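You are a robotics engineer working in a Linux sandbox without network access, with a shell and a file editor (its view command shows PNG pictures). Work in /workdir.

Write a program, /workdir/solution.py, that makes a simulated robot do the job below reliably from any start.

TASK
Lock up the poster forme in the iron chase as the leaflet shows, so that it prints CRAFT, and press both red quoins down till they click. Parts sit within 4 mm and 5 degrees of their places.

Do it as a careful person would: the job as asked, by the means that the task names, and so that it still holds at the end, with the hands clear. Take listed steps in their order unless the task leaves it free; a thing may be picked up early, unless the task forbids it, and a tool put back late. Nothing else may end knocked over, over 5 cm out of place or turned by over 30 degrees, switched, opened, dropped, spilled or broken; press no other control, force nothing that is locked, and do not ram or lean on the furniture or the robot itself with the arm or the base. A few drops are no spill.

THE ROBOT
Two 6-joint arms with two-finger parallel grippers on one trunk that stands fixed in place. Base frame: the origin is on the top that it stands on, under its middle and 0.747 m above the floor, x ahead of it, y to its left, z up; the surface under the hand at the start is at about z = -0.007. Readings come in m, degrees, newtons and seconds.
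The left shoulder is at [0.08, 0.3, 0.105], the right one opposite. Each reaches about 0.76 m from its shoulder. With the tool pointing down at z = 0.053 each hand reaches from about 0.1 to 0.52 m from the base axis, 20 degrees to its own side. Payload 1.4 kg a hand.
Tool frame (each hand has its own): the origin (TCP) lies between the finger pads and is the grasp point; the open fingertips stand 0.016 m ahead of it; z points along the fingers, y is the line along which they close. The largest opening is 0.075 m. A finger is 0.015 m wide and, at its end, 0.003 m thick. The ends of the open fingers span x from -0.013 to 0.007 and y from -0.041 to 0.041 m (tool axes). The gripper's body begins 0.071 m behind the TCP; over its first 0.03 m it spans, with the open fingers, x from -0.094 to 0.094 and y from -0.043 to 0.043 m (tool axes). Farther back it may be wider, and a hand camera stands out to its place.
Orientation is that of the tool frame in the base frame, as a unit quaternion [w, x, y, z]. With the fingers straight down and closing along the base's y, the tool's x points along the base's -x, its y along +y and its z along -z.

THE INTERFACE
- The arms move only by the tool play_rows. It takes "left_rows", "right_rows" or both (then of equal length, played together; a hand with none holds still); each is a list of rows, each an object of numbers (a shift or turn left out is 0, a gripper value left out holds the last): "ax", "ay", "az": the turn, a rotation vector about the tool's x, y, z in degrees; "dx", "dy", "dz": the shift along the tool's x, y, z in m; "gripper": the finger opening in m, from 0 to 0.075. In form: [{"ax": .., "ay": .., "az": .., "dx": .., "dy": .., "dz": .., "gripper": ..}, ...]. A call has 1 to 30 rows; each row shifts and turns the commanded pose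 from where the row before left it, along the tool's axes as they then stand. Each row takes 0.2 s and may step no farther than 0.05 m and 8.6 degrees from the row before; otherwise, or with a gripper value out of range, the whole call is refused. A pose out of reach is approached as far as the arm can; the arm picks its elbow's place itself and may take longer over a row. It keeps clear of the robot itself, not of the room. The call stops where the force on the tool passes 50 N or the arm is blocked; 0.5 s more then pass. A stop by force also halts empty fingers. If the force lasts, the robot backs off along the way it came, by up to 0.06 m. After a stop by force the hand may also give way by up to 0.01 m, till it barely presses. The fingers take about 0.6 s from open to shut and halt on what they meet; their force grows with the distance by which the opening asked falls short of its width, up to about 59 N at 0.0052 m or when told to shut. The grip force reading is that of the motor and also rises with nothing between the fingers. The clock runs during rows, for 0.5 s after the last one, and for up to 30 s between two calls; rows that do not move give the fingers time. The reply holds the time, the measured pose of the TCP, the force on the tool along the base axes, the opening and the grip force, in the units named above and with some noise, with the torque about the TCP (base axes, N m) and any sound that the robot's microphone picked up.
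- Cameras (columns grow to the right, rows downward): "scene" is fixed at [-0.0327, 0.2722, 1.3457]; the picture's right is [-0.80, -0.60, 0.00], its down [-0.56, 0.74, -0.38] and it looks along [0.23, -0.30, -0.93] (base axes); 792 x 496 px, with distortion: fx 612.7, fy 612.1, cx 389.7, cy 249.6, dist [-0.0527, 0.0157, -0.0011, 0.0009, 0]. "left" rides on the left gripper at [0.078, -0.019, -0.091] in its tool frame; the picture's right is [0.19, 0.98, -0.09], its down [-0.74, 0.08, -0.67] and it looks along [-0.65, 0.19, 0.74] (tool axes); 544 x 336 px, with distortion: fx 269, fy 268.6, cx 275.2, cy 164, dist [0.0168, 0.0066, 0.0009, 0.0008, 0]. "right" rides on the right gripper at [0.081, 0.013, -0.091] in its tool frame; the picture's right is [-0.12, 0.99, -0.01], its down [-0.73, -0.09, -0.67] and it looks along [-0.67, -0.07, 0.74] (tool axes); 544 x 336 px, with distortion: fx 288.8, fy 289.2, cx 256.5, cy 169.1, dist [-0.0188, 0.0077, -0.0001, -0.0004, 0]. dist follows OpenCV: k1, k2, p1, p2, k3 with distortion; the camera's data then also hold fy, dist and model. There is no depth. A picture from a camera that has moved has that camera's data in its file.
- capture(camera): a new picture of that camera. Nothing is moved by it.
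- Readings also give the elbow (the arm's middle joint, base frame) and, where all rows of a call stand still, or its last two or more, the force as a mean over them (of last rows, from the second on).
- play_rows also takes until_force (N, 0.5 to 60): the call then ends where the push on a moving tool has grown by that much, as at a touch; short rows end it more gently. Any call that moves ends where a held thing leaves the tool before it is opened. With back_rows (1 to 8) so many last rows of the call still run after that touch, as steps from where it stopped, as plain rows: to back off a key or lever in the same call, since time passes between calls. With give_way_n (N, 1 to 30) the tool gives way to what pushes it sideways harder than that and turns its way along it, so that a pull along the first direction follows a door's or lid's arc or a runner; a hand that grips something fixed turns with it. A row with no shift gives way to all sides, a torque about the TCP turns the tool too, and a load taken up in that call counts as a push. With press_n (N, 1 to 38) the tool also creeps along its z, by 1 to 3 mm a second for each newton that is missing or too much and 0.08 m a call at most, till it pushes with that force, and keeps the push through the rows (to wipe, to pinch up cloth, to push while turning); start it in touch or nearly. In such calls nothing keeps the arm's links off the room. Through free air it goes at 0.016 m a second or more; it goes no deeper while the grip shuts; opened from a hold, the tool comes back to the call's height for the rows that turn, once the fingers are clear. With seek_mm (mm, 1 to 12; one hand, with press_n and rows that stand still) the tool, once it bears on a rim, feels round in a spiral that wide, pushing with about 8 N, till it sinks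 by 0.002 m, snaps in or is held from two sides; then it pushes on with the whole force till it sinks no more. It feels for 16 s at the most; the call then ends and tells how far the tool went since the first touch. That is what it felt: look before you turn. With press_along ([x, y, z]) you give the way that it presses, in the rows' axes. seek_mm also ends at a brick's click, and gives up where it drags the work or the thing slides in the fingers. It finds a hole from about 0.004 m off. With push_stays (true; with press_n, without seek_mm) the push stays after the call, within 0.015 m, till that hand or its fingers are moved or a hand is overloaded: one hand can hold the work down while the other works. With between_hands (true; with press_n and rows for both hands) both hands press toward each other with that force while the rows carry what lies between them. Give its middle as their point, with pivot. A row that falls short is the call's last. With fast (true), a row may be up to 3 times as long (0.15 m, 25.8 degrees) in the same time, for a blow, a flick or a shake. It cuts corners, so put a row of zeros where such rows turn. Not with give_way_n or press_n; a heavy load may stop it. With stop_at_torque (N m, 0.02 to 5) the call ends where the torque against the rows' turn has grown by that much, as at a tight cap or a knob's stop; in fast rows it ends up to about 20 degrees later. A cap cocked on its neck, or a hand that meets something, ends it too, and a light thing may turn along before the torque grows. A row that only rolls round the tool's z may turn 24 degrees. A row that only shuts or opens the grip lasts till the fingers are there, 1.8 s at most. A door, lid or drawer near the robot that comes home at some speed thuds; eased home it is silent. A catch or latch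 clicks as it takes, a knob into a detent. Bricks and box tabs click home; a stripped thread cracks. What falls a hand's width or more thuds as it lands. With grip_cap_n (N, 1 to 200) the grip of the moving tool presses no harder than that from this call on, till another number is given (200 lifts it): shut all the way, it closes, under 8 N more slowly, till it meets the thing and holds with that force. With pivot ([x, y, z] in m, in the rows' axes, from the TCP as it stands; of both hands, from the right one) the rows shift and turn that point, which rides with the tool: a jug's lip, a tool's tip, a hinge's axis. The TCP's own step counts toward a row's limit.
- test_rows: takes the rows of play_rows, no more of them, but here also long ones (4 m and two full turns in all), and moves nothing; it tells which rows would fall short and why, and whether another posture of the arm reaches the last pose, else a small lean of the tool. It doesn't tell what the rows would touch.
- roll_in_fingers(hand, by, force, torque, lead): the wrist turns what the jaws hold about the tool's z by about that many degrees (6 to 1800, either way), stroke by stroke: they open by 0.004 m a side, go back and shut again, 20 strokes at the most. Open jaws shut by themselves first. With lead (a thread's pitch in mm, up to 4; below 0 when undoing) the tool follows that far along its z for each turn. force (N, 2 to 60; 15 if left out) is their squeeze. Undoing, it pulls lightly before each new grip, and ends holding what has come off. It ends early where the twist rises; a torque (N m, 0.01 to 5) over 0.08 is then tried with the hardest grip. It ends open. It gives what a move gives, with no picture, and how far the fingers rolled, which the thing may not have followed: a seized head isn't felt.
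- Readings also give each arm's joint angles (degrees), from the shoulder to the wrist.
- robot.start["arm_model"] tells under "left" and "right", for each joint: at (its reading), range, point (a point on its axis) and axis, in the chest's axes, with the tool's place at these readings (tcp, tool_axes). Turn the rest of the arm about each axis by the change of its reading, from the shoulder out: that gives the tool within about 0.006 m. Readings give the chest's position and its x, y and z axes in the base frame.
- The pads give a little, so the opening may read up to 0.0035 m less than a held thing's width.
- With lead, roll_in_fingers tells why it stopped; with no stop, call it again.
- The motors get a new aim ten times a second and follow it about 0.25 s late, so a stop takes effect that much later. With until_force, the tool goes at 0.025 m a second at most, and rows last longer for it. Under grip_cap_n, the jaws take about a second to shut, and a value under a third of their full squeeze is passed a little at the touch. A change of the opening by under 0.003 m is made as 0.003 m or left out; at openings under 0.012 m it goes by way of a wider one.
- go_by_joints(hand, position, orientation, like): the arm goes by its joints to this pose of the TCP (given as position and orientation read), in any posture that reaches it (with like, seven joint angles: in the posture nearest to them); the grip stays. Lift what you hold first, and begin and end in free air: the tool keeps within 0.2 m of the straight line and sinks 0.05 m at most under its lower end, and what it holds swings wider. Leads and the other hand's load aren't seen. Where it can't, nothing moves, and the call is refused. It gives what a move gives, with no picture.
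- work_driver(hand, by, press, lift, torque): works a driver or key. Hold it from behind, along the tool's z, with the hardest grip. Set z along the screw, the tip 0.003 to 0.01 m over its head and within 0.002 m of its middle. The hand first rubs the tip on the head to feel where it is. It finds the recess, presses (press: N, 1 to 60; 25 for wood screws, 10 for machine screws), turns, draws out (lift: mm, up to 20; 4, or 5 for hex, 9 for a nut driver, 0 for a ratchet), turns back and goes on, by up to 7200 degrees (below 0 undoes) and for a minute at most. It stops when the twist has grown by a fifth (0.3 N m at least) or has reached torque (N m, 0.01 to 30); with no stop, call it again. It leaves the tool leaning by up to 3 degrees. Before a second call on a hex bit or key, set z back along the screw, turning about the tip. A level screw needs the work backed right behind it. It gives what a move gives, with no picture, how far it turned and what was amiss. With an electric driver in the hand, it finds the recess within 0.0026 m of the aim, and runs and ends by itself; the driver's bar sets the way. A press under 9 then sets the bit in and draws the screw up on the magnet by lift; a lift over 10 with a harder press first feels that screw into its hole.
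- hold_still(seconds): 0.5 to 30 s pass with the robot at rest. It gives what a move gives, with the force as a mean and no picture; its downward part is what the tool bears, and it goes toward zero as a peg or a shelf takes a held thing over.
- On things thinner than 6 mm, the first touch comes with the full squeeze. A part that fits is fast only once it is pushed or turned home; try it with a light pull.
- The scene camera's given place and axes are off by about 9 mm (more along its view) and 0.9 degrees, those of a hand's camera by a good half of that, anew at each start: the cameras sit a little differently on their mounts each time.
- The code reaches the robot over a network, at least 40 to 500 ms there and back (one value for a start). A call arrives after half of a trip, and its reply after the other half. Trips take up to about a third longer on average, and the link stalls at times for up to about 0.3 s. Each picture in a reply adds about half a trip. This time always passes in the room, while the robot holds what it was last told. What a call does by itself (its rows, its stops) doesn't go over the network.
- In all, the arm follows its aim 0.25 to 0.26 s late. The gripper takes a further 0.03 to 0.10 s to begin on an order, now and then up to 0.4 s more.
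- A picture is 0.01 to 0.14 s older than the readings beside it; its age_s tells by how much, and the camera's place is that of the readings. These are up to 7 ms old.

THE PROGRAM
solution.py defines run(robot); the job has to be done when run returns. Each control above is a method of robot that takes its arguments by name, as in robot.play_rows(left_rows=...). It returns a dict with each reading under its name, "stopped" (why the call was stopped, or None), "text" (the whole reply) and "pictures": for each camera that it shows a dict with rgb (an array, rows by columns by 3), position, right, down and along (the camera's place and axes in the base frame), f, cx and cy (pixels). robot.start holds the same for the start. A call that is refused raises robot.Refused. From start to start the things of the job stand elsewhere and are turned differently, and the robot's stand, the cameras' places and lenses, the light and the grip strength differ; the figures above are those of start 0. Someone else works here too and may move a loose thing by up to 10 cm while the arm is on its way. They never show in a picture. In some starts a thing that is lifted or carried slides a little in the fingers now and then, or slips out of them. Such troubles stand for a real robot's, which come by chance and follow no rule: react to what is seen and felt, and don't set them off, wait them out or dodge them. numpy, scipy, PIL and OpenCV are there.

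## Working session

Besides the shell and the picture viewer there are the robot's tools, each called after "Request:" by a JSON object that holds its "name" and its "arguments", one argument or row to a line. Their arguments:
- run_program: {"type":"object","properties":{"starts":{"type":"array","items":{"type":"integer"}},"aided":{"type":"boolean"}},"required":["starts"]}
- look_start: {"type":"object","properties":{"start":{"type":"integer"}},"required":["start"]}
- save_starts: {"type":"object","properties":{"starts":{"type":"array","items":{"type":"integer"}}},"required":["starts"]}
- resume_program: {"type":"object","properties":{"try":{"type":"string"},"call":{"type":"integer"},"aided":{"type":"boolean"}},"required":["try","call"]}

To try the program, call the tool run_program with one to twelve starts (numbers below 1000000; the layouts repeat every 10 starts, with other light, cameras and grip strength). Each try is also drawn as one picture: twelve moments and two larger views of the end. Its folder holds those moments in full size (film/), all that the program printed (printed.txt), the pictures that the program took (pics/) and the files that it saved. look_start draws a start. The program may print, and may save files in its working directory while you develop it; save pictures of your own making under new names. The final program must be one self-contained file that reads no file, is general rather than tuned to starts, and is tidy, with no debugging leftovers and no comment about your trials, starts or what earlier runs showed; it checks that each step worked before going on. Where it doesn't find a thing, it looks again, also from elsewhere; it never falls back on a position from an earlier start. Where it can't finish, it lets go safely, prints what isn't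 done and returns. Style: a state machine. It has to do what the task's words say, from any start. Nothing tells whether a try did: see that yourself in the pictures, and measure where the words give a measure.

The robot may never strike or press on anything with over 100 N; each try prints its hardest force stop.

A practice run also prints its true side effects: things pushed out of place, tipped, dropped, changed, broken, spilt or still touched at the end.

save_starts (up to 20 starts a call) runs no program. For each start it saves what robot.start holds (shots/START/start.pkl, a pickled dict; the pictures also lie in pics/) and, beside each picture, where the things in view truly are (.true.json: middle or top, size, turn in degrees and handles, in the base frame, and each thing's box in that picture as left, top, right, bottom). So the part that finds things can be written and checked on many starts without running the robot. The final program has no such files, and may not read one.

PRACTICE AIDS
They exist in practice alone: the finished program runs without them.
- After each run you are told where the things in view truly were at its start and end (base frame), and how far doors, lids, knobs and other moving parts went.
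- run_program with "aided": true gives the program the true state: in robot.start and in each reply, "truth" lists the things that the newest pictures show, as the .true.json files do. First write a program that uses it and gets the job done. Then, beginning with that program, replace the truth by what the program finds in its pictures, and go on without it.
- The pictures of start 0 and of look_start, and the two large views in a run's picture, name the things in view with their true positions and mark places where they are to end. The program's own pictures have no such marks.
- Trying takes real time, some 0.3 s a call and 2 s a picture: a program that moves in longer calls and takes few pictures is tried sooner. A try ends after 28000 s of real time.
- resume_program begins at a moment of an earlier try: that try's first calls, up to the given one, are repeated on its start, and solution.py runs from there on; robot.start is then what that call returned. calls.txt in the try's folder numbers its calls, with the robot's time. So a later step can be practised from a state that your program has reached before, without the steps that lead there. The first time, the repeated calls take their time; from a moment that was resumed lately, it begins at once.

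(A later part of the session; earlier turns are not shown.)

```bash
cd /workdir && cat src/f_arm.py src/e_plan.py
```

```text
# ---------------------------------------------------------------------- arms

class Setback(Exception):
    """A step did not go as planned."""


class Arm:
    """One arm, moved to true poses over the table in spite of its errors and its friction."""

    def __init__(self, robot, hand, world, planner):
        self.robot, self.hand, self.world, self.planner = robot, hand, world, planner
        self.joints, self.sway = joint_reading(robot.start, hand), np.zeros(6)
        self.lag = np.outer((-1, 1), np.radians([.25, .5, .55, .33, .33, .33]))
        self.clicks = 0
        self.absorb(robot.start)
        self.anchor()

    @property
    def pose(self):
        return self.world.tool(self.hand, self.joints, self.sway)

    @property
    def load(self):
        return next(iter(self.world.on(self.hand)), None)

    def absorb(self, reply):
        joints = inverse(self.hand, tool_reading(reply, self.hand))
        self.sway = np.clip(self.sway + (joints - self.joints) / (0.3 * DEG), -1, 1)
        self.joints, self.opening, self.force = joints, reply[self.hand + '_opening'], reply[self.hand + '_wrist_force']

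    def anchor(self):
        """Commands the pose that the arm is in, which ends any push and makes the command known again."""
        self.command = forward(self.hand, self.joints)
        x, y, z, w = Rotation.from_matrix(self.command[:3, :3]).as_quat().tolist()
        with contextlib.suppress(self.robot.Refused):
            self.absorb(self.robot.go_by_joints(hand=self.hand, position=self.command[:3, 3].tolist(), orientation=[w, x, y, z],
                                                like=np.insert(np.degrees(self.joints), 2, 0).tolist()))

    def timed(self, postures, pace):
        """The commanded pose after each row on a way through these joint angles, easing in and out."""
        knots = np.vstack([inverse(self.hand, self.command), postures])
        poses = forward(self.hand, knots)
        steps = np.array([step_of(T) for T in inv(poses[:-1]) @ poses[1:]])
        lengths = np.max([np.linalg.norm(steps[:, 3:], axis=1) / pace, np.linalg.norm(steps[:, :3], axis=1) / (6 * DEG),
                          np.abs(np.diff(knots, axis=0)).max(1) / (6 * DEG)], 0)
        marks = np.r_[0, np.cumsum(lengths + 1e-6)]
        count = int(np.ceil(marks[-1])) + (2 if marks[-1] > 1 else 0)
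        speeds = np.minimum(np.minimum(np.arange(1, count + 1) * 0.5, np.arange(count, 0, -1) ** 2 * 0.13), 1)
        times = np.cumsum(speeds) / speeds.sum() * marks[-1]
        return forward(self.hand, np.array([np.interp(times, marks, column) for column in knots.T]).T)

    def rows(self, poses):
        steps = [step_of(inv(a) @ b) / np.repeat([DEG, 1], 3) for a, b in zip([self.command, *poses], poses)]
        return [dict(zip(('ax', 'ay', 'az', 'dx', 'dy', 'dz'), step.tolist())) for step in steps]

    def play(self, rows, **options):
        reply = self.robot.play_rows(**{self.hand + '_rows': rows}, **options)
        self.absorb(reply)
        self.clicks += 'click' in reply['text'].lower()
        if reply['stopped'] or options:
            self.anchor()
        if reply['stopped'] and not options:
            raise Setback(f"the {self.hand} arm stopped: {reply['stopped']}")

    def drive(self, postures, pace=0.035, opening=None):
        before, poses = self.joints, self.timed(postures, pace)
        for k in range(0, len(poses), 29):
            rows = self.rows(poses[k:k + 29])
            if opening is not None:
                rows[0]['gripper'] = float(min(opening, 0.075))
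            self.play(rows + [{}])
            self.command = poses[:k + 29][-1]
        trail = postures[-1] - self.joints
        if np.abs(trail).max() > 2 * DEG:
            self.anchor()
        elif np.linalg.norm(self.force) < 3:
            sure = (np.abs(self.joints - before) > 0.15 * DEG) & (np.abs(self.sway) > 0.5)
            side = (self.sway > 0).astype(int)[sure]
            self.lag[side, sure] += 0.25 * np.clip(trail[sure] - self.lag[side, sure], -0.4 * DEG, 0.4 * DEG)

    def readings_for(self, poses):
        """The joint readings along a way through these true poses, and each joint's sense of motion."""
        true = inverse(self.hand, inv(self.world.stand(self.hand)) @ np.array([self.pose, *poses]))
        sway = np.array(list(itertools.accumulate(np.diff(true, axis=0) / (0.15 * DEG),
                                                  lambda a, b: np.clip(a + b, -1, 1), initial=self.sway)))
        return (true - self.world.joint_error(self.hand, true, sway))[1:], sway[1:]

    def commands_for(self, poses):
        joints, sway = self.readings_for(poses)
        return joints + self.lag.mean(0) + sway * np.diff(self.lag, axis=0) / 2

    def allows(self, way, then):
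        poses = self.timed(self.commands_for(way), 0.04)
        poses = [*poses[np.unique(np.linspace(0, len(poses) - 1, 30 - len(then)).round().astype(int))],
                 *forward(self.hand, self.commands_for(then))]
        return 'short' not in self.robot.test_rows(**{self.hand + '_rows': self.rows(poses)})['text']

    def way_to(self, goal, opening, then=()):
        """A clear way to the goal, from which the arm can go on through `then`; None if there is none."""
        ways = self.planner.paths(self.hand, self.pose, goal, max(opening or 0, self.opening), self.load)
        return next((way for way in itertools.islice(ways, 3 if then else 7) if self.allows(way, [goal, *then])), None)

    def travel(self, goal, opening=None):
        way = self.way_to(goal, opening)
        if way is None:
            raise Setback(f'the {self.hand} arm has no clear way')
        self.drive(self.commands_for(way), 0.025 if self.load else 0.035, opening)

    def miss(self, goal):
        step = step_of(inv(goal) @ self.pose)
        return np.hypot(np.linalg.norm(step[3:]), 0.06 * np.linalg.norm(step[:3]))

    def slide(self, goal, pace=0.01, within=np.inf, opening=None):
        """Goes straight to the goal, then corrects until the tool is `within` reach of it."""
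        start = self.pose
        step = step_of(inv(start) @ goal)
        self.drive(self.commands_for([start @ motion(step * t) for t in (0.05, 0.3, 0.6, 1)]), pace, opening)
        for _ in range(5):
            if self.miss(goal) < within or np.linalg.norm(self.force) > 5:
                break
            aim = inverse(self.hand, self.command)
            fresh, error = self.commands_for([goal])[0], self.readings_for([goal])[0][0] - self.joints
            self.drive([np.where(error * (aim - self.joints) > 0, aim + error, fresh)], 0.002)
        if self.miss(goal) > within + 4 * MM:
            self.anchor()
            raise Setback(f'the {self.hand} hand is held up')

    def lift(self, height=HOVER):
        self.slide(shift(z=height) @ self.pose, 0.012)

    def grip(self, opening):
        self.play([{'gripper': float(min(opening, 0.075))}, {}, {}])

    def look(self):
        data = self.robot.capture(camera=self.hand)['pictures'][self.hand]
        joints = inverse(self.hand, camera_reading(data) @ inv(self.world.given_mount[self.hand]))
        view = View(self.hand, joints, self.sway, self.opening, Picture(data, self.world.gains[self.hand]))
        self.world.attend(view)
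        return view


# ------------------------------------------------------------------ planning

def both_sides(balls):
    return np.array([(x, side * y, z, radius) for x, y, z, radius in balls for side in (1, -1)]) * MM


# Balls (x, y, z, radius) in tool axes; those of the fingers ride outward with the opening.
FINGER_BALLS = both_sides([(3, 1.3, 14, 1.5), (-7.5, 1.3, 14, 1.5), (-11, 1.6, 9.5, 1.8), (3, 2, 5, 2), (-14.5, 2, 5, 2),
                           (-18, 2.5, 0, 2.5), (-23, 3, -6, 3), (2, 3.5, -13, 3.5), (-28, 3.5, -13, 3.5),
                           (-2, 8, -35, 8), (-38, 8, -35, 8), (-5, 12, -58, 14), (-50, 12, -58, 14)])
HAND_BALLS = both_sides([(-3, 45, -75, 16), (-70, 20, -85, 25), (-14, 20, -85, 22), (-46, 0, -129, 30),
                         (72, 12, -110, 24), (36, 3, -125, 18), (-44, 0, -170, 33)])
# The balls that the robot itself keeps off its own body, roughly.
GUARD_BALLS = both_sides([(0, 42, 12, 13), (-3, 59, -61, 16), (-76, 46, -42, 26), (-70, 20, -80, 25),
                          (69, 15, -117, 19), (36, 3, -128, 18)])
MOTOR_BALLS = np.array([(52, 0, -50, 37), (0, 0, 0, 40)]) * MM
PARK = np.radians([-30, -35, 100, 74, 90, 0])
LEVELS = np.array([.02, .03, .045, .06, .09, .12, .15, .21, TALLEST])
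TIP_TO_TOOL = shift(1.6 * MM, 0, -15.3 * MM)
DETOURS = np.radians([[15, 0, 0, 0, 0, 0], [0, -22, 28, -6, 0, 0], [0, -10, 0, 0, 0, 0],
                      [0, 0, 0, 12, 0, 0], [0, 0, 0, 0, 8, 0], [0, 0, 0, 0, 0, 40]])
HOVER, GAPE, RELEASE = 45 * MM, 18 * MM, 4 * MM
Grasp = namedtuple('Grasp', 'hand approach hold width cost')


def centres(frames, balls):
    return np.swapaxes(frames[..., :3, :3] @ balls[:, :3].T, -1, -2) + frames[..., None, :3, 3]


def to_segment(points, a, b):
    along = np.subtract(b, a)
    t = np.clip(((points - a) * along).sum(-1) / (along * along).sum(-1), 0, 1)
    return np.linalg.norm(points - a - t[..., None] * along, axis=-1)


def shortfall(gap, wanted):
    return np.maximum(1 - gap / wanted, 0) ** 2


def body_gap(hand, q):
    """The gap between the hand and its own column and upper arm, the mast and the parked arm."""
    L = links(hand, q)
    points = np.concatenate([centres(L[..., 6, :, :], GUARD_BALLS), centres(L[..., 3, :, :], MOTOR_BALLS)], -2)
    upper = centres(L[..., 1, :, :], np.array([(.019, 0, 0), (.01, 0, .264), (0, .035, 0), (0, -.035, 0)]))
    parked = np.vstack([SHOULDER[OTHER[hand]] * (1, 1, 0), links(OTHER[hand], PARK)[[1, 2, 3, 6], :3, 3]])
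    gaps = [*(to_segment(points, a, b) - 0.085 for a, b in zip(parked, parked[1:])),
            to_segment(points, SHOULDER[hand] * (1, 1, 0), SHOULDER[hand] * (1, 1, 0.8)) - 0.045,
            to_segment(points, upper[..., 0:1, :], upper[..., 1:2, :]) - 0.042,
            to_segment(points, upper[..., 2:3, :], upper[..., 3:4, :]) - 0.036,
            to_segment(points, (-.011, 0, 0), (-.063, 0, 0.8)) - 0.026, to_segment(points, (0, 0, 0), (0, 0, .032)) - 0.044]
    return (np.min(gaps, 0) - np.r_[GUARD_BALLS[:, 3], MOTOR_BALLS[:, 3]]).min(-1)


class Planner:
    """Rates tool poses by reach and clearance, and finds grasps, free spots and paths."""

    def __init__(self, world):
        self.world = world
        self.set_obstacles(np.zeros(GRID.shape[:2]))

    def set_obstacles(self, heights):
        for hand in SIDE:
            x, y, _ = np.moveaxis(apply(inv(self.world.stand(hand)), GRID), -1, 0)
            heights = np.where((x < 0.13) & (np.abs(y) < 0.44), np.minimum(heights, 0.02), heights)
        layers = [heights > below + MM for below in np.r_[0, LEVELS[:-1]]]
        self.distances = np.dstack([(ndimage.distance_transform_edt(~layer) - ndimage.distance_transform_edt(layer))
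                                    if layer.any() else np.full(layer.shape, 200) for layer in layers]).astype('f4') * CELL

    def obstacle_gap(self, points):
        beside, above = self.distances[cell_of(points)], np.float32(points[..., 2:] - LEVELS)
        outside = np.hypot(np.maximum(beside, 0), np.maximum(above, 0))
        return (outside + np.minimum(np.maximum(beside, above), 0)).min(-1)

    def thing_gap(self, points, ignore):
        gap = np.ones(points.shape[:-1])
        for body in self.world.things:
            if body not in ignore and body.parent not in SIDE:
                half = body.shape.size * self.world.scale / 2
                local = np.abs(apply(inv(self.world.place_of(body)), points) - (0, 0, half[2])) - half
                gap = np.minimum(gap, np.linalg.norm(np.maximum(local, 0), axis=-1) + np.minimum(local.max(-1), 0))
        return gap

    def strain(self, hand, poses, opening, ignore=(), load=None, room=4 * MM):
        """A cost for each tool pose: about 0 if easy, over 5 if tight, infinite if out of reach."""
        world, cost = self.world, np.full(poses.shape[:-2], np.inf)
        true = inverse(hand, inv(world.stand(hand)) @ poses)
        read = true - world.joint_error(hand, true, 0)
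        margin = np.minimum(np.minimum(true, read) - LIMITS[:, 0], LIMITS[:, 1] - np.maximum(true, read)).min(-1)
        able = margin > 2 * DEG
        poses, true, read = poses[able], true[able], read[able]
        fingers = FINGER_BALLS + np.sign(FINGER_BALLS) * (0, opening / 2, 0, 0)
        if load:
            fingers = np.vstack([fingers, np.pad(apply(load.pose, load.shape.points[::12] * world.scale), ((0, 0), (0, 1)))])
        tips, palm = centres(poses, fingers), centres(poses, HAND_BALLS)
        motors = centres(world.stand(hand) @ links(hand, true)[..., 3, :, :], MOTOR_BALLS)
        near = np.minimum(self.thing_gap(tips, ignore), self.obstacle_gap(tips) - 3 * MM) - fingers[:, 3]
        low = np.minimum(self.thing_gap(palm, ()), palm[..., 2]) - HAND_BALLS[:, 3]
        far = self.obstacle_gap(np.concatenate([palm, motors], -2)) - np.r_[HAND_BALLS[:, 3], MOTOR_BALLS[:, 3]]
        own = np.minimum(body_gap(hand, read), body_gap(hand, true) + 8 * MM)
        cost[able] = (2 * shortfall(margin[able], 12 * DEG) + 8 * shortfall(near.min(-1), room)
                      + 10 * shortfall(low.min(-1), 10 * MM) + 4 * shortfall(far.min(-1), 25 * MM)
                      + 4 * shortfall(own, 18 * MM))
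        return cost

    def visit(self, hand, poses, opening, ignore=()):
        """The cost of coming down to each pose from above."""
        return np.maximum(self.strain(hand, poses, opening, ignore),
                          self.strain(hand, shift(z=HOVER) @ poses, opening, ignore))

    def grasps(self, body):
        """The ways to take a lying body: tool poses in its frame, before and after the fingers close."""
        size = body.shape.size * self.world.scale
        up = int(np.argmax(np.abs(body.pose[2, :3])))
        down = -np.sign(body.pose[2, up]) * np.eye(3)[up]
        bite = {'strip': 9, 'quoin': 8}.get(body.kind.split()[-1], 14) * MM
        for across in (axis for axis in range(3) if axis != up and size[axis] < 0.06):
            length = size[3 - up - across]
            offsets = (0,) if length < 0.08 else (0, -0.15, 0.15, -0.3, 0.3)
            for sign, pitch, roll, offset in itertools.product((1, -1), range(-32, 33, 8), (0, -12, 12), offsets):
                closing = sign * np.eye(3)[across]
                upright = frame(np.array([np.cross(closing, down), closing, down]).T, (0, 0, size[2] / 2))
                tip = upright @ shift(offset * length, 0, bite - size[up] / 2 - abs(pitch) * 0.05 * MM)
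                hold = tip @ frame(ry(pitch * DEG)) @ TIP_TO_TOOL
                approach = tip @ frame(rx(roll * DEG) @ ry(pitch * DEG)) @ TIP_TO_TOOL
                cost = (pitch / 20) ** 2 + (offset / 0.17) ** 2 + (2.5 + 60 * size[across]) * bool(roll)
                yield Grasp(None, approach, hold, size[across], cost)

    def pokes(self, start, end, height):
        """The ways to bring shut fingers from one frame to the next. With a height, they push a face that high along x."""
        for turn, askew, lean, pitch in itertools.product((90, -90), (0, -20, 20, -45, 45), (0, -10, 10), range(-32, 33, 8)):
            tool = frame(ry((lean - 10 * bool(height)) * DEG) @ rz((turn + askew) * DEG) @ DOWN @ ry(pitch * DEG)) @ TIP_TO_TOOL
            (x, _, z), radius = centres(tool, FINGER_BALLS).T, FINGER_BALLS[:, 3]
            tool = shift(-(x + radius)[z < height].max() if height else 0, 0, -(z - radius).min()) @ tool
            cost = (askew / 18) ** 2 + (lean / 10) ** 2 + (pitch / (20 if height else 8)) ** 2
            yield Grasp(None, start @ tool, end @ tool, 0, cost)

    def lookouts(self, spot, distance):
        """The tool poses from which a hand's camera sees the spot clear of the fingers."""
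        for hand, yaw, pitch in itertools.product(SIDE, range(0, 360, 15), (0, 12, 24, 36)):
            R, mount = rz(yaw * DEG) @ DOWN @ ry(pitch * DEG), self.world.mount[hand].pose
            pose = frame(R, spot - R @ apply(mount, np.array([0, -0.2, 1]) * distance))
            yield Grasp(hand, pose, pose, 0, ((pitch - 24) / 24) ** 2)

    def rated(self, grasps, aim, gape=0.0, ignore=()):
        """The grasps, for either hand, whose tool pose aim(grasp) is in reach, with that cost added."""
        rated, grasps = [], list(grasps)
        for hand, width in itertools.product(SIDE, {grasp.width for grasp in grasps}):
            some = [g for g in grasps if g.hand in (None, hand) and g.width == width]
            if some:
                costs = self.visit(hand, np.array([aim(g) for g in some]), width + gape, ignore)
                rated += [g._replace(hand=hand, cost=g.cost + c) for g, c in zip(some, costs) if c < 60]
        return sorted(rated, key=lambda grasp: grasp.cost)

    def free_spots(self, body):
        """Poses in which the body could lie on the table with room all round."""
        x, y, yaw = np.mgrid[0.13:0.47:0.025, -0.55:0.56:0.025, 0:2 * np.pi:np.pi / 8].reshape(3, -1)
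        spots = frame(rz(yaw), np.c_[x, y, 0 * x])
        half = body.shape.size * self.world.scale / 2
        outline = np.array(list(itertools.product(np.linspace(-1, 1, 3 + int(half[0] / 0.012)), (-1, 0, 1), [0.1]))) * half
        points = centres(spots, outline)
        gap = np.minimum(self.thing_gap(points, [body]), self.obstacle_gap(points) - 8 * MM).min(-1)
        return spots[gap > 12 * MM], 2 * shortfall(gap[gap > 12 * MM], 30 * MM)

    def relays(self, body, start, firsts, seconds, goal):
        """For each first grasp, the best spot to set the body down for one of the second grasps."""
        spots, costs = self.free_spots(body)
        way = sum(np.linalg.norm(spots[:, :2, 3] - end[:2, 3], axis=1) for end in (start, goal))
        keep = np.argsort(costs + 4 * way)[:2500]
        spots, costs = spots[keep], (costs + 4 * way)[keep]
        costs = costs + np.min([g.cost + self.visit(g.hand, spots @ g.hold, g.width + GAPE, [body]) for g in seconds], 0)
        spots, costs = spots[costs < 60], costs[costs < 60]
        for grasp in firsts if len(spots) else ():
            total = grasp.cost + costs + self.visit(grasp.hand, spots @ grasp.hold, grasp.width + GAPE, [body])
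            if total.min() < np.inf:
                yield grasp._replace(cost=total.min()), spots[total.argmin()]

    def paths(self, hand, start, goal, opening, load):
        """Ways between two tool poses, as lists of poses, the clearest first."""
        stand, random = self.world.stand(hand), np.random.default_rng(0)
        ends = inverse(hand, inv(stand) @ np.array([start, goal]))
        count = 3 + int(np.abs(ends[1] - ends[0]).max() / (15 * DEG))
        blend = np.array([np.interp(np.linspace(0, 3, 3 * count + 1), range(4), row) for row in np.eye(4)]).T
        straight = np.linspace(ends[0], ends[1], 4)
        for scatter, tries in ((0, 1), (1, 250)):
            knots = np.tile(straight, (tries, 1, 1))
            size = scatter * random.uniform(0.2, 1, (tries, 1, 1))
            noise = random.normal(size=(tries, 1, 6)) + 0.6 * random.normal(size=(tries, 2, 6))
            knots[:, 1:3] += size * noise @ DETOURS
            heights = np.tile(np.linspace(start[2, 3], goal[2, 3], 4), (tries, 1))
            heights[:, 1:3] += size[:, 0] * random.uniform(0, 0.09, (tries, 1))
            poses = stand @ forward(hand, blend @ knots)
            if max(start[2, 3], goal[2, 3]) < 0.15:
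                poses[..., 2, 3] = heights @ blend.T
            strain = np.minimum(self.strain(hand, poses, opening, (), load, 12 * MM), 200)
            remote = np.abs((blend @ knots)[:, :, None] - ends).max(-1) / (8 * DEG)
            excess = (strain - (np.clip(2 - remote, 0, 1) * strain[:, None, [0, -1]]).max(-1)).max(1)
            for k in np.argsort(excess + strain.mean(1) + size[:, 0, 0])[:6]:
                if excess[k] < (15 if scatter else 1):
                    yield poses[k, 1:]
```

```bash
cd /workdir && cat src/d_world.py
```

```text
# --------------------------------------------------------------- world model

class Body:
    """A frame with an uncertain pose on its parent: the table (None), a hand or another body."""

    def __init__(self, kind, slot):
        self.kind, self.slot, self.shape = kind, slot, SHAPES.get(kind)
        self.parent, self.pose = None, np.eye(4)


View = namedtuple('View', 'hand joints sway opening picture')
JOINT_ERRORS = np.array([[.06] * 6, [.002, .002, .002, .01, .01, .01], [.003] * 6, [.003] * 6, [.002] * 6])


def looseness(body, place, turn):
    """The covariance of a body that slides and turns on what carries it: a top, or the finger pads."""
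    normal = body.pose[1 if body.parent in SIDE else 2, :3]
    spread = np.zeros((6, 6))
    spread[:3, :3] = turn ** 2 * np.outer(normal, normal)
    spread[3:, 3:] = place ** 2 * (np.eye(3) - np.outer(normal, normal))
    return spread


class World:
    """A Kalman filter over the arms' errors, the scale of the job and the poses of its things.

    A joint's true angle is its reading plus an offset, a sag under load, play toward the
    load, play against the last motion, and a drift that fades as the arm moves on.
    """

    def __init__(self, start):
        self.scale, self.P = 1.0, np.array([[0.04 ** 2]])
        self.frames, self.things, self.gains = [], [], {hand: np.ones(3) for hand in SIDE}
        self.errors, self.error_slot, self.base, self.mount, self.given_mount, self.posture = {}, {}, {}, {}, {}, {}
        for hand in SIDE:
            self.errors[hand], self.error_slot[hand] = np.zeros(JOINT_ERRORS.shape), self.extend(JOINT_ERRORS.size)
            self.given_mount[hand] = inv(tool_reading(start, hand)) @ camera_reading(start['pictures'][hand])
            self.base[hand] = self.add('base', None, shift(*SHOULDER[hand]))
            self.mount[hand] = self.add('mount', hand, self.given_mount[hand])
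            self.forget(self.mount[hand].slot, [.007, .007, .007, .004, .004, .008])
            self.posture[hand] = joint_reading(start, hand)
        self.loosen()

    def extend(self, count):
        self.P = np.pad(self.P, (0, count))
        return slice(len(self.P) - count, len(self.P))

    def forget(self, slot, sigmas):
        self.P[slot] = self.P[:, slot] = 0
        self.P[slot, slot] = np.diag(np.square(sigmas))

    def add(self, kind, parent, pose):
        body = Body(kind, self.extend(6))
        self.frames.append(body)
        if body.shape:
            self.things.append(body)
        self.put(body, parent, pose, 0.05, 0.2)
        return body

    def put(self, body, parent, pose, place, turn):
        body.parent, body.pose = parent, pose
        self.forget(body.slot, np.repeat([.01, 0.7 * MM] if parent in SIDE else [.002, 0.2 * MM], 3))
        self.doubt(body, place, turn)

    def doubt(self, body, place, turn):
        self.P[body.slot, body.slot] += looseness(body, place, turn)

    def vagueness(self, body):
        return np.sqrt(np.diag(self.P)[body.slot][3:].max())

    def loosen(self):
        """Keeps the estimates but drops their certainty, so that the pictures can be weighed afresh."""
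        self.forget(slice(0, 1), [0.04])
        for hand in SIDE:
            self.forget(self.error_slot[hand], JOINT_ERRORS.ravel())
            self.forget(self.base[hand].slot, [.02, .02, .001, .015, .015, .015])
        for body in self.on(None):
            self.put(body, None, flat(body.pose), 0.03, 0.1)

    def pin(self, body):
        """Ties the table's frame to where the body lies now, so that the map does not drift."""
        lever = self.P[:, body.slot][:, 2:5]
        self.P -= lever @ np.linalg.solve(lever[body.slot][2:5] + 1e-8 * np.eye(3), lever.T)

    def all(self, kind):
        return [body for body in self.things if body.kind == kind]

    def on(self, parent):
        return [body for body in self.things if body.parent == parent]

    def joint_causes(self, hand, q, sway):
        torque = gravity_torque(hand, q)
        return np.stack(np.broadcast_arrays(1, torque, np.tanh(torque / 0.05), sway, 1), -2)

    def joint_error(self, hand, q, sway):
        return (self.errors[hand] * self.joint_causes(hand, q, sway)).sum(-2)

    def stand(self, hand):
        return self.base[hand].pose @ shift(*-SHOULDER[hand])

    def tool(self, hand, q, sway):
        return self.stand(hand) @ forward(hand, q + self.joint_error(hand, q, sway))

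    def linearised(self, body, view):
        """The pose of a body (or of the view's hand) over the table, and its derivative by the state."""
        J = np.zeros((6, len(self.P)))
        if body is None:
            return np.eye(4), J
        if body == view.hand:
            causes = self.joint_causes(body, view.joints, view.sway)
            L = self.stand(body) @ links(body, view.joints + (self.errors[body] * causes).sum(0))
            axes = joint_axes(body, L)
            twists = np.c_[axes, np.cross(L[:6, :3, 3], axes)].T
            J[:, self.error_slot[body]] = np.hstack([twists * cause for cause in causes])
            J[:, self.base[body].slot] = adjoint(self.base[body].pose)
            return L[-1], J
        T, J = self.linearised(body.parent, view)
        J[:, body.slot] += adjoint(T @ body.pose)
        return T @ body.pose, J

    def camera(self, view):
        return self.tool(view.hand, view.joints, view.sway) @ self.mount[view.hand].pose

    def place_of(self, body):
        return body.pose if body.parent is None else body.parent.pose @ body.pose

    def expect(self, view, body):
        """The body (or the hand) as the view should show it, and the derivative of that pose."""
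        (camera, by_camera), (pose, by_pose) = (self.linearised(b, view) for b in (self.mount[view.hand], body))
        relative, J = inv(camera) @ pose, adjoint(inv(pose)) @ (by_pose - by_camera)
        if body == view.hand:
            return Item(gripper(round(view.opening / MM, 1)), relative, 1), J
        J[3:, 0] = -relative[:3, :3].T @ relative[:3, 3] / self.scale
        return Item(body.shape, relative, self.scale), J

    def scenery(self, view, but=None):
        camera, held = inv(self.camera(view)), inv(self.mount[view.hand].pose)
        items = [Item(b.shape, held @ b.pose if b.parent == view.hand else camera @ self.place_of(b), self.scale)
                 for b in self.things if b is not but and b.parent != OTHER[view.hand]]
        return [item for item in items if apply(item.pose, item.shape.corners)[:, 2].min() > 0.005]

    def attend(self, view):
        """Makes this the view in hand: the drift fades, and the fingers are masked."""
        keep = 0.97 * np.exp(-np.abs(view.joints - self.posture[view.hand]).max() / (25 * DEG))
        self.posture[view.hand] = view.joints
        drift = slice(self.error_slot[view.hand].stop - 6, self.error_slot[view.hand].stop)
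        self.errors[view.hand][-1] *= keep
        self.P[drift] *= keep
        self.P[:, drift] *= keep
        self.P[drift, drift] += np.diag(JOINT_ERRORS[-1] ** 2) * (1 - keep ** 2)
        view.picture.clear = view.picture.valid & ~grow(covered(view.picture, [self.expect(view, view.hand)[0]]), 5)

    def fuse(self, view, body, match, limit=np.inf):
        """Takes a match in, unless it surprises by more than the limit."""
        item, J = self.expect(view, body)
        lever = self.P @ J.T
        spread = J @ lever
        blend = np.linalg.inv(np.eye(6) + match.information @ spread)
        expected = frame(item.pose[:3, :3], item.pose[:3, 3] * match.scale / item.scale)
        pull = -blend @ (match.information @ step_of(inv(match.pose) @ expected) + match.gradient)
        if pull @ spread @ pull > limit:
            return False
        change = lever @ pull
        self.P -= lever @ blend @ match.information @ lever.T
        self.P = (self.P + self.P.T) / 2
        self.scale += change[0]
        for hand in SIDE:
            self.errors[hand] += change[self.error_slot[hand]].reshape(-1, 6)
        for other in self.frames:
            other.pose = other.pose @ motion(change[other.slot])
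        return True

    def in_sight(self, view, body):
        item = self.expect(view, body)[0]
        return view.picture.lookup(view.picture.clear, apply(item.pose, item.shape.points[::5] * item.scale)).mean()

    def measure(self, view, body, slack=0.0):
        """Looks for the body where it is expected, or up to about `slack` from there: the match or None."""
        if self.in_sight(view, body) < 0.2:
            return None
        for loose in sorted({0.0, slack / 2}):
            item, J = self.expect(view, body)
            turn = min(2 * loose / body.shape.size.max(), 0.15)
            spread = 2 * J @ self.P @ J.T + looseness(body, 0.5 * MM + loose, 0.005 + turn)
            match = locate(view.picture, item, self.scenery(view, body), spread)
            if convincing(match):
                self.doubt(body, loose, turn)
                if self.fuse(view, body, match, 30):
                    return match
        return None

    def fit_hand(self, views):
        """Finds where the camera sits on the hand, and its white balance, from the grey fingers."""
        greys = []
        for view in views:
            view.picture.clear = view.picture.valid
            item, J = self.expect(view, view.hand)
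            match = locate(view.picture, item, [], J @ self.P @ J.T + np.diag([0] * 3 + [MM ** 2] * 3))
            if match and match.support > 0.5:
                self.fuse(view, view.hand, match)
            greys.append(view.picture.rgb[shrink(covered(view.picture, [item]), 10)].mean(0))
        grey = np.mean(greys, 0)
        self.gains[views[0].hand] = grey.mean() / grey


def flat(pose, z=0.0):
    """The pose laid flat at that height."""
    return frame(rz(yaw_of(pose)), (*pose[:2, 3], z))


def covered(picture, items):
    if not items:
        return np.zeros_like(picture.valid)
    return Sketch(picture, items, (np.zeros(2, int), np.array([picture.width, picture.height])), 1).labels > 0


def convincing(match, support=0.65):
    return match is not None and match.count > 20 and match.support > support and match.misfit < 0.25


# ------------------------------------------------------------ finding things

Blob = namedtuple('Blob', 'uv spot length width whole')


def on_plane(camera, picture, uv, z):
    rays = picture.rays(uv) @ camera[:3, :3].T
    return camera[:3, 3] + rays * (z - camera[2, 3]) / np.minimum(rays[..., 2:], -1e-3)


def blobs(camera, picture, mask):
    """The patches of a mask that could be parts lying within reach."""
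    found, inner = [], shrink(picture.clear, 2)
    for contour in cv2.findContours(mask.astype('u1'), cv2.RETR_EXTERNAL, cv2.CHAIN_APPROX_NONE)[0]:
        uv = contour[:, 0]
        middle, sides, _ = cv2.minAreaRect(on_plane(camera, picture, uv, 0.015)[:, :2].astype('f4'))
        spot = np.array([*middle, 0.015])
        near = min(np.linalg.norm(spot[:2] - shoulder[:2]) for shoulder in SHOULDER.values()) < 0.63
        steep = np.linalg.norm(spot - camera[:3, 3]) < 1.9 * camera[2, 3]
        if near and steep and spot[0] > -0.08 and 0.025 < max(sides) < 0.3 and 0.008 < min(sides) < 0.13:
            found.append(Blob(picture.project(apply(inv(camera), spot)), spot, max(sides), min(sides),
                              inner[uv[:, 1], uv[:, 0]].all()))
    return found


def free_spread(pose, tilt, turn, across, along):
    """A covariance that is wider along the line of sight."""
    sight = unit(pose[:3, :3].T @ pose[:3, 3])
    spread = np.diag(np.square([tilt, tilt, turn, across, across, across]))
    spread[3:, 3:] += np.outer(sight, sight) * along ** 2
    return spread


def find_chase(world, views):
    """Finds the chase by the red mark on its rim, or near where it was: (view, match) or None."""
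    guesses, mark = [], shift(*np.multiply(MARKS[0][1], -MM * world.scale))
    for view in views:
        camera, picture = world.camera(view), view.picture
        seeds = [([frame(rz(a * DEG), blob.spot) @ mark for a in range(0, 360, 8)], 8)
                 for blob in blobs(camera, picture, (picture.cues[..., 1] > 0.5) & picture.clear)
                 if blob.length < 0.07 and blob.width < 0.025]
        seeds += [([known.pose @ frame(rz(a * DEG)) for a in range(-30, 31, 6)], int(0.1 * picture.f / camera[2, 3]))
                  for known in world.all('chase') if world.in_sight(view, known) > 0.6]
        for poses, margin in seeds:
            results = rank(picture, [Item(SHAPES['chase'], inv(camera) @ pose, world.scale) for pose in poses], margin)
            _, share, pose = max(results, key=lambda result: result[0])
            guesses.append((share, view, Item(SHAPES['chase'], pose, world.scale)))
    matches = []
    for _, view, item in sorted(guesses, key=lambda guess: -guess[0])[:8]:
        inside = [Item(b.shape, item.pose @ b.pose, world.scale) for b in world.things if isinstance(b.parent, Body)]
        spread = free_spread(item.pose, .05, .05, .004, .02)
        match = locate(view.picture, item, inside, spread)
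        match = match and refine(view.picture, item._replace(pose=match.pose), inside, spread)
        if convincing(match, 0.78) and match.count > 100:
            matches.append((view, match))
    return max(matches, key=lambda m: m[1].support ** 4 * m[1].count, default=None)


def identify(world, view, blob):
    """The part that explains a blob best: (kind, match) or None."""
    camera, picture = world.camera(view), view.picture
    hue = sample(blur(picture.cues, 6), blob.uv[None])[0]
    kinds = [kind for kind, shape in SHAPES.items() if kind != 'chase' and ('quoin' in kind) == (hue[1] > hue[0])
             and shape.size.max() < 1.15 * blob.length + 0.015]
    margin = int((0.012 + blob.width / 4) * picture.f / np.linalg.norm(blob.spot - camera[:3, 3]))
    guesses, taken = [], covered(picture, world.scenery(view))
    for kind in kinds:
        shape = SHAPES[kind]
        turns = range(0, 180 if kind in PLAIN else 360, 15 if shape.size.max() < 0.06 else 4)
        turned = [Item(shape, inv(camera) @ frame(rz(a * DEG), (*blob.spot[:2], 0)), world.scale) for a in turns]
        results = rank(picture, turned, margin, taken)
        first = int(np.argmax([result[0] for result in results]))
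        for k in {first, first if kind in PLAIN else (first + len(turns) // 2) % len(turns)}:
            guesses.append((*results[k], kind))
    guesses.sort(key=lambda guess: -guess[0])
    matches = []
    for gain, share, pose, kind in guesses[:5]:
        if share > 0.15 and gain > 0.5 * guesses[0][0]:
            item, spread = Item(SHAPES[kind], pose, world.scale), free_spread(pose, .02, .08, .002, 0.04 * pose[2, 3])
            match = locate(picture, item, world.scenery(view), spread)
            match = match and refine(picture, item._replace(pose=match.pose), world.scenery(view), spread, ((3, 2),))
            if convincing(match, 0.85) and match.residue < 0.52 and match.weakest > 0.55:
                shown = picture.lookup(picture.clear, apply(match.pose, item.shape.points * item.scale)).mean()
                matches += [(kind, match)] * bool(shown > (0.95 if kind in PLAIN else 0.8))
    return max(matches, key=lambda m: m[1].support - 2 * m[1].residue, default=None)


def unexplained(world, view):
    """The wooden or red patches of a view that no known thing accounts for."""
    picture, camera = view.picture, world.camera(view)
    warm = (picture.cues[..., :2].sum(2) > 0.4) & picture.clear & ~grow(covered(picture, world.scenery(view)), 4)
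    radius = int(0.006 * picture.f / camera[2, 3]) + 1
    return blobs(camera, picture, shrink(grow(warm, radius), radius))


def discover(world, views):
    """Adds the parts that the views show and the world lacks, each from the view that shows it best."""
    def remoteness(entry):
        sight = world.camera(entry[0])[:3, 3] - entry[1].spot
        return sight @ sight / sight[2] * (1 if entry[1].whole else 1.6)

    for view, blob in sorted(((v, b) for v in views for b in unexplained(world, v)), key=remoteness):
        if any(gap_to(world, body, blob.spot) < 0.008 for body in world.things if body.parent is None):
            continue
        world.attend(view)
        kind, match = identify(world, view, blob) or (None, None)
        if match:
            camera = world.camera(view)
            pose = camera @ match.pose
            pose[:3, 3] = on_plane(camera, view.picture, view.picture.project(match.pose[:3, 3]), 0)
            body = world.add(kind, None, flat(pose))
            if kind not in SPARE_LETTERS and not world.fuse(view, body, match, 40):
                world.things.remove(body)


def gap_to(world, body, points):
    """How far points lie from a body's outline, seen from above."""
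    local = apply(inv(flat(world.place_of(body))), points)[..., :2]
    return np.linalg.norm(np.maximum(np.abs(local) - body.shape.size[:2] * world.scale / 2, 0), axis=-1)


def map_table(world, views):
    """Calibrates both arms on the things in the views, and finds those things."""
    world.things = [body for body in world.things if body.parent or body.kind == 'chase']
    order = {}
    for view in views:
        world.attend(view)
    for hand in ('left', 'right', 'left'):
        own = [view for view in views if view.hand == hand]
        found = hand not in order and find_chase(world, own)
        if found:
            first, match = found
            world.attend(first)
            if not world.all('chase'):
                world.add('chase', None, flat(world.camera(first) @ match.pose))
            world.fuse(first, world.all('chase')[0], match)
            order[hand] = sorted(own, key=lambda view: np.abs(view.joints - first.joints).sum())
    if len(order) < 2:
        return False
    views = list(itertools.chain(*order.values()))
    recount(world, views)
    discover(world, views)
    sightings = recount(world, views)
    world.loosen()
    for view, matches in zip(views, sightings):
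        world.attend(view)
        for body in world.things:
            if matches.get(body):
                world.fuse(view, body, matches[body], 30)
    world.pin(world.all('chase')[0])
    return True


def recount(world, views):
    """Measures every thing in every view, and strikes those that the views don't bear out."""
    votes, sightings = {body: 0 for body in world.things if body.kind not in SPARE_LETTERS}, []
    for view in views:
        world.attend(view)
        sightings.append({body: world.measure(view, body) for body in votes
                          if world.in_sight(view, body) > (0.2 if body.kind == 'chase' else 0.7)})
        for body, match in sightings[-1].items():
            votes[body] += (1 if match else -0.7) / np.linalg.norm(world.camera(view)[:3, 3] - body.pose[:3, 3]) ** 3
    world.things = [body for body in world.things if votes.get(body, 1) > 0 or body.kind == 'chase']
    return sightings


# ----------------------------------------------------------------- obstacles

CELL = 0.005
GRID = np.stack(np.meshgrid(np.arange(-0.25, 0.85, CELL), np.arange(-0.95, 0.95, CELL), [0.0], indexing='ij'), -1)[:, :, 0]
TALLEST = 0.3


def cell_of(points):
    index = np.rint((points[..., :2] - GRID[0, 0, :2]) / CELL).astype(int)
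    return index[..., 0].clip(0, GRID.shape[0] - 1), index[..., 1].clip(0, GRID.shape[1] - 1)


def bare_table(world, view):
    """The pixels that show the table top itself: large, smooth and of its hue."""
    picture = view.picture
    pixels = np.dstack(np.meshgrid(np.arange(picture.width), np.arange(picture.height)))
    x, y, _ = np.moveaxis(on_plane(world.camera(view), picture, pixels, 0), -1, 0)
    hues = blur(picture.hues, 1.2)
    slope = np.hypot(*np.gradient(hues[..., 2]))
    smooth = picture.clear & (slope < 0.012 + 1.5 * np.median(slope)) & ~covered(picture, world.scenery(view))
    sure = smooth & (x > 0.12) & (x < 0.45) & (np.abs(y) < 0.68)
    if sure.sum() < 2000:
        return np.zeros_like(sure)
    tint = blur(hues, 1.5) - np.median(hues[sure], 0)
    alike = smooth & (np.hypot(tint[..., 0], tint[..., 1]) < 0.04) & (np.abs(tint[..., 2] + 0.1) < 0.45)
    _, labels, stats, _ = cv2.connectedComponentsWithStats(shrink(alike, 2).astype('u1'))
    large = stats[:, cv2.CC_STAT_AREA] > 6000
    good = large | (np.bincount(labels[sure], minlength=len(large)) > 0.3 * stats[:, cv2.CC_STAT_AREA])
    return grow(good[labels] & (labels > 0), 5)


def carve(world, views):
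    """How high unknown things may stand on each cell, given the sight lines that reach the table."""
    heights = np.full(GRID.shape[:2], TALLEST)
    for view in views:
        world.attend(view)
        known = covered(view.picture, world.scenery(view))
        free = (bare_table(world, view) | grow(known, 7)) & view.picture.clear
        for z in np.arange(0, TALLEST, 0.015):
            open_cells = heights > z
            passed = view.picture.lookup(free, apply(inv(world.camera(view)), GRID[open_cells] + (0, 0, z)))
            heights[open_cells] = np.where(passed, z, heights[open_cells])
    return ndimage.grey_opening(heights, size=3)
```

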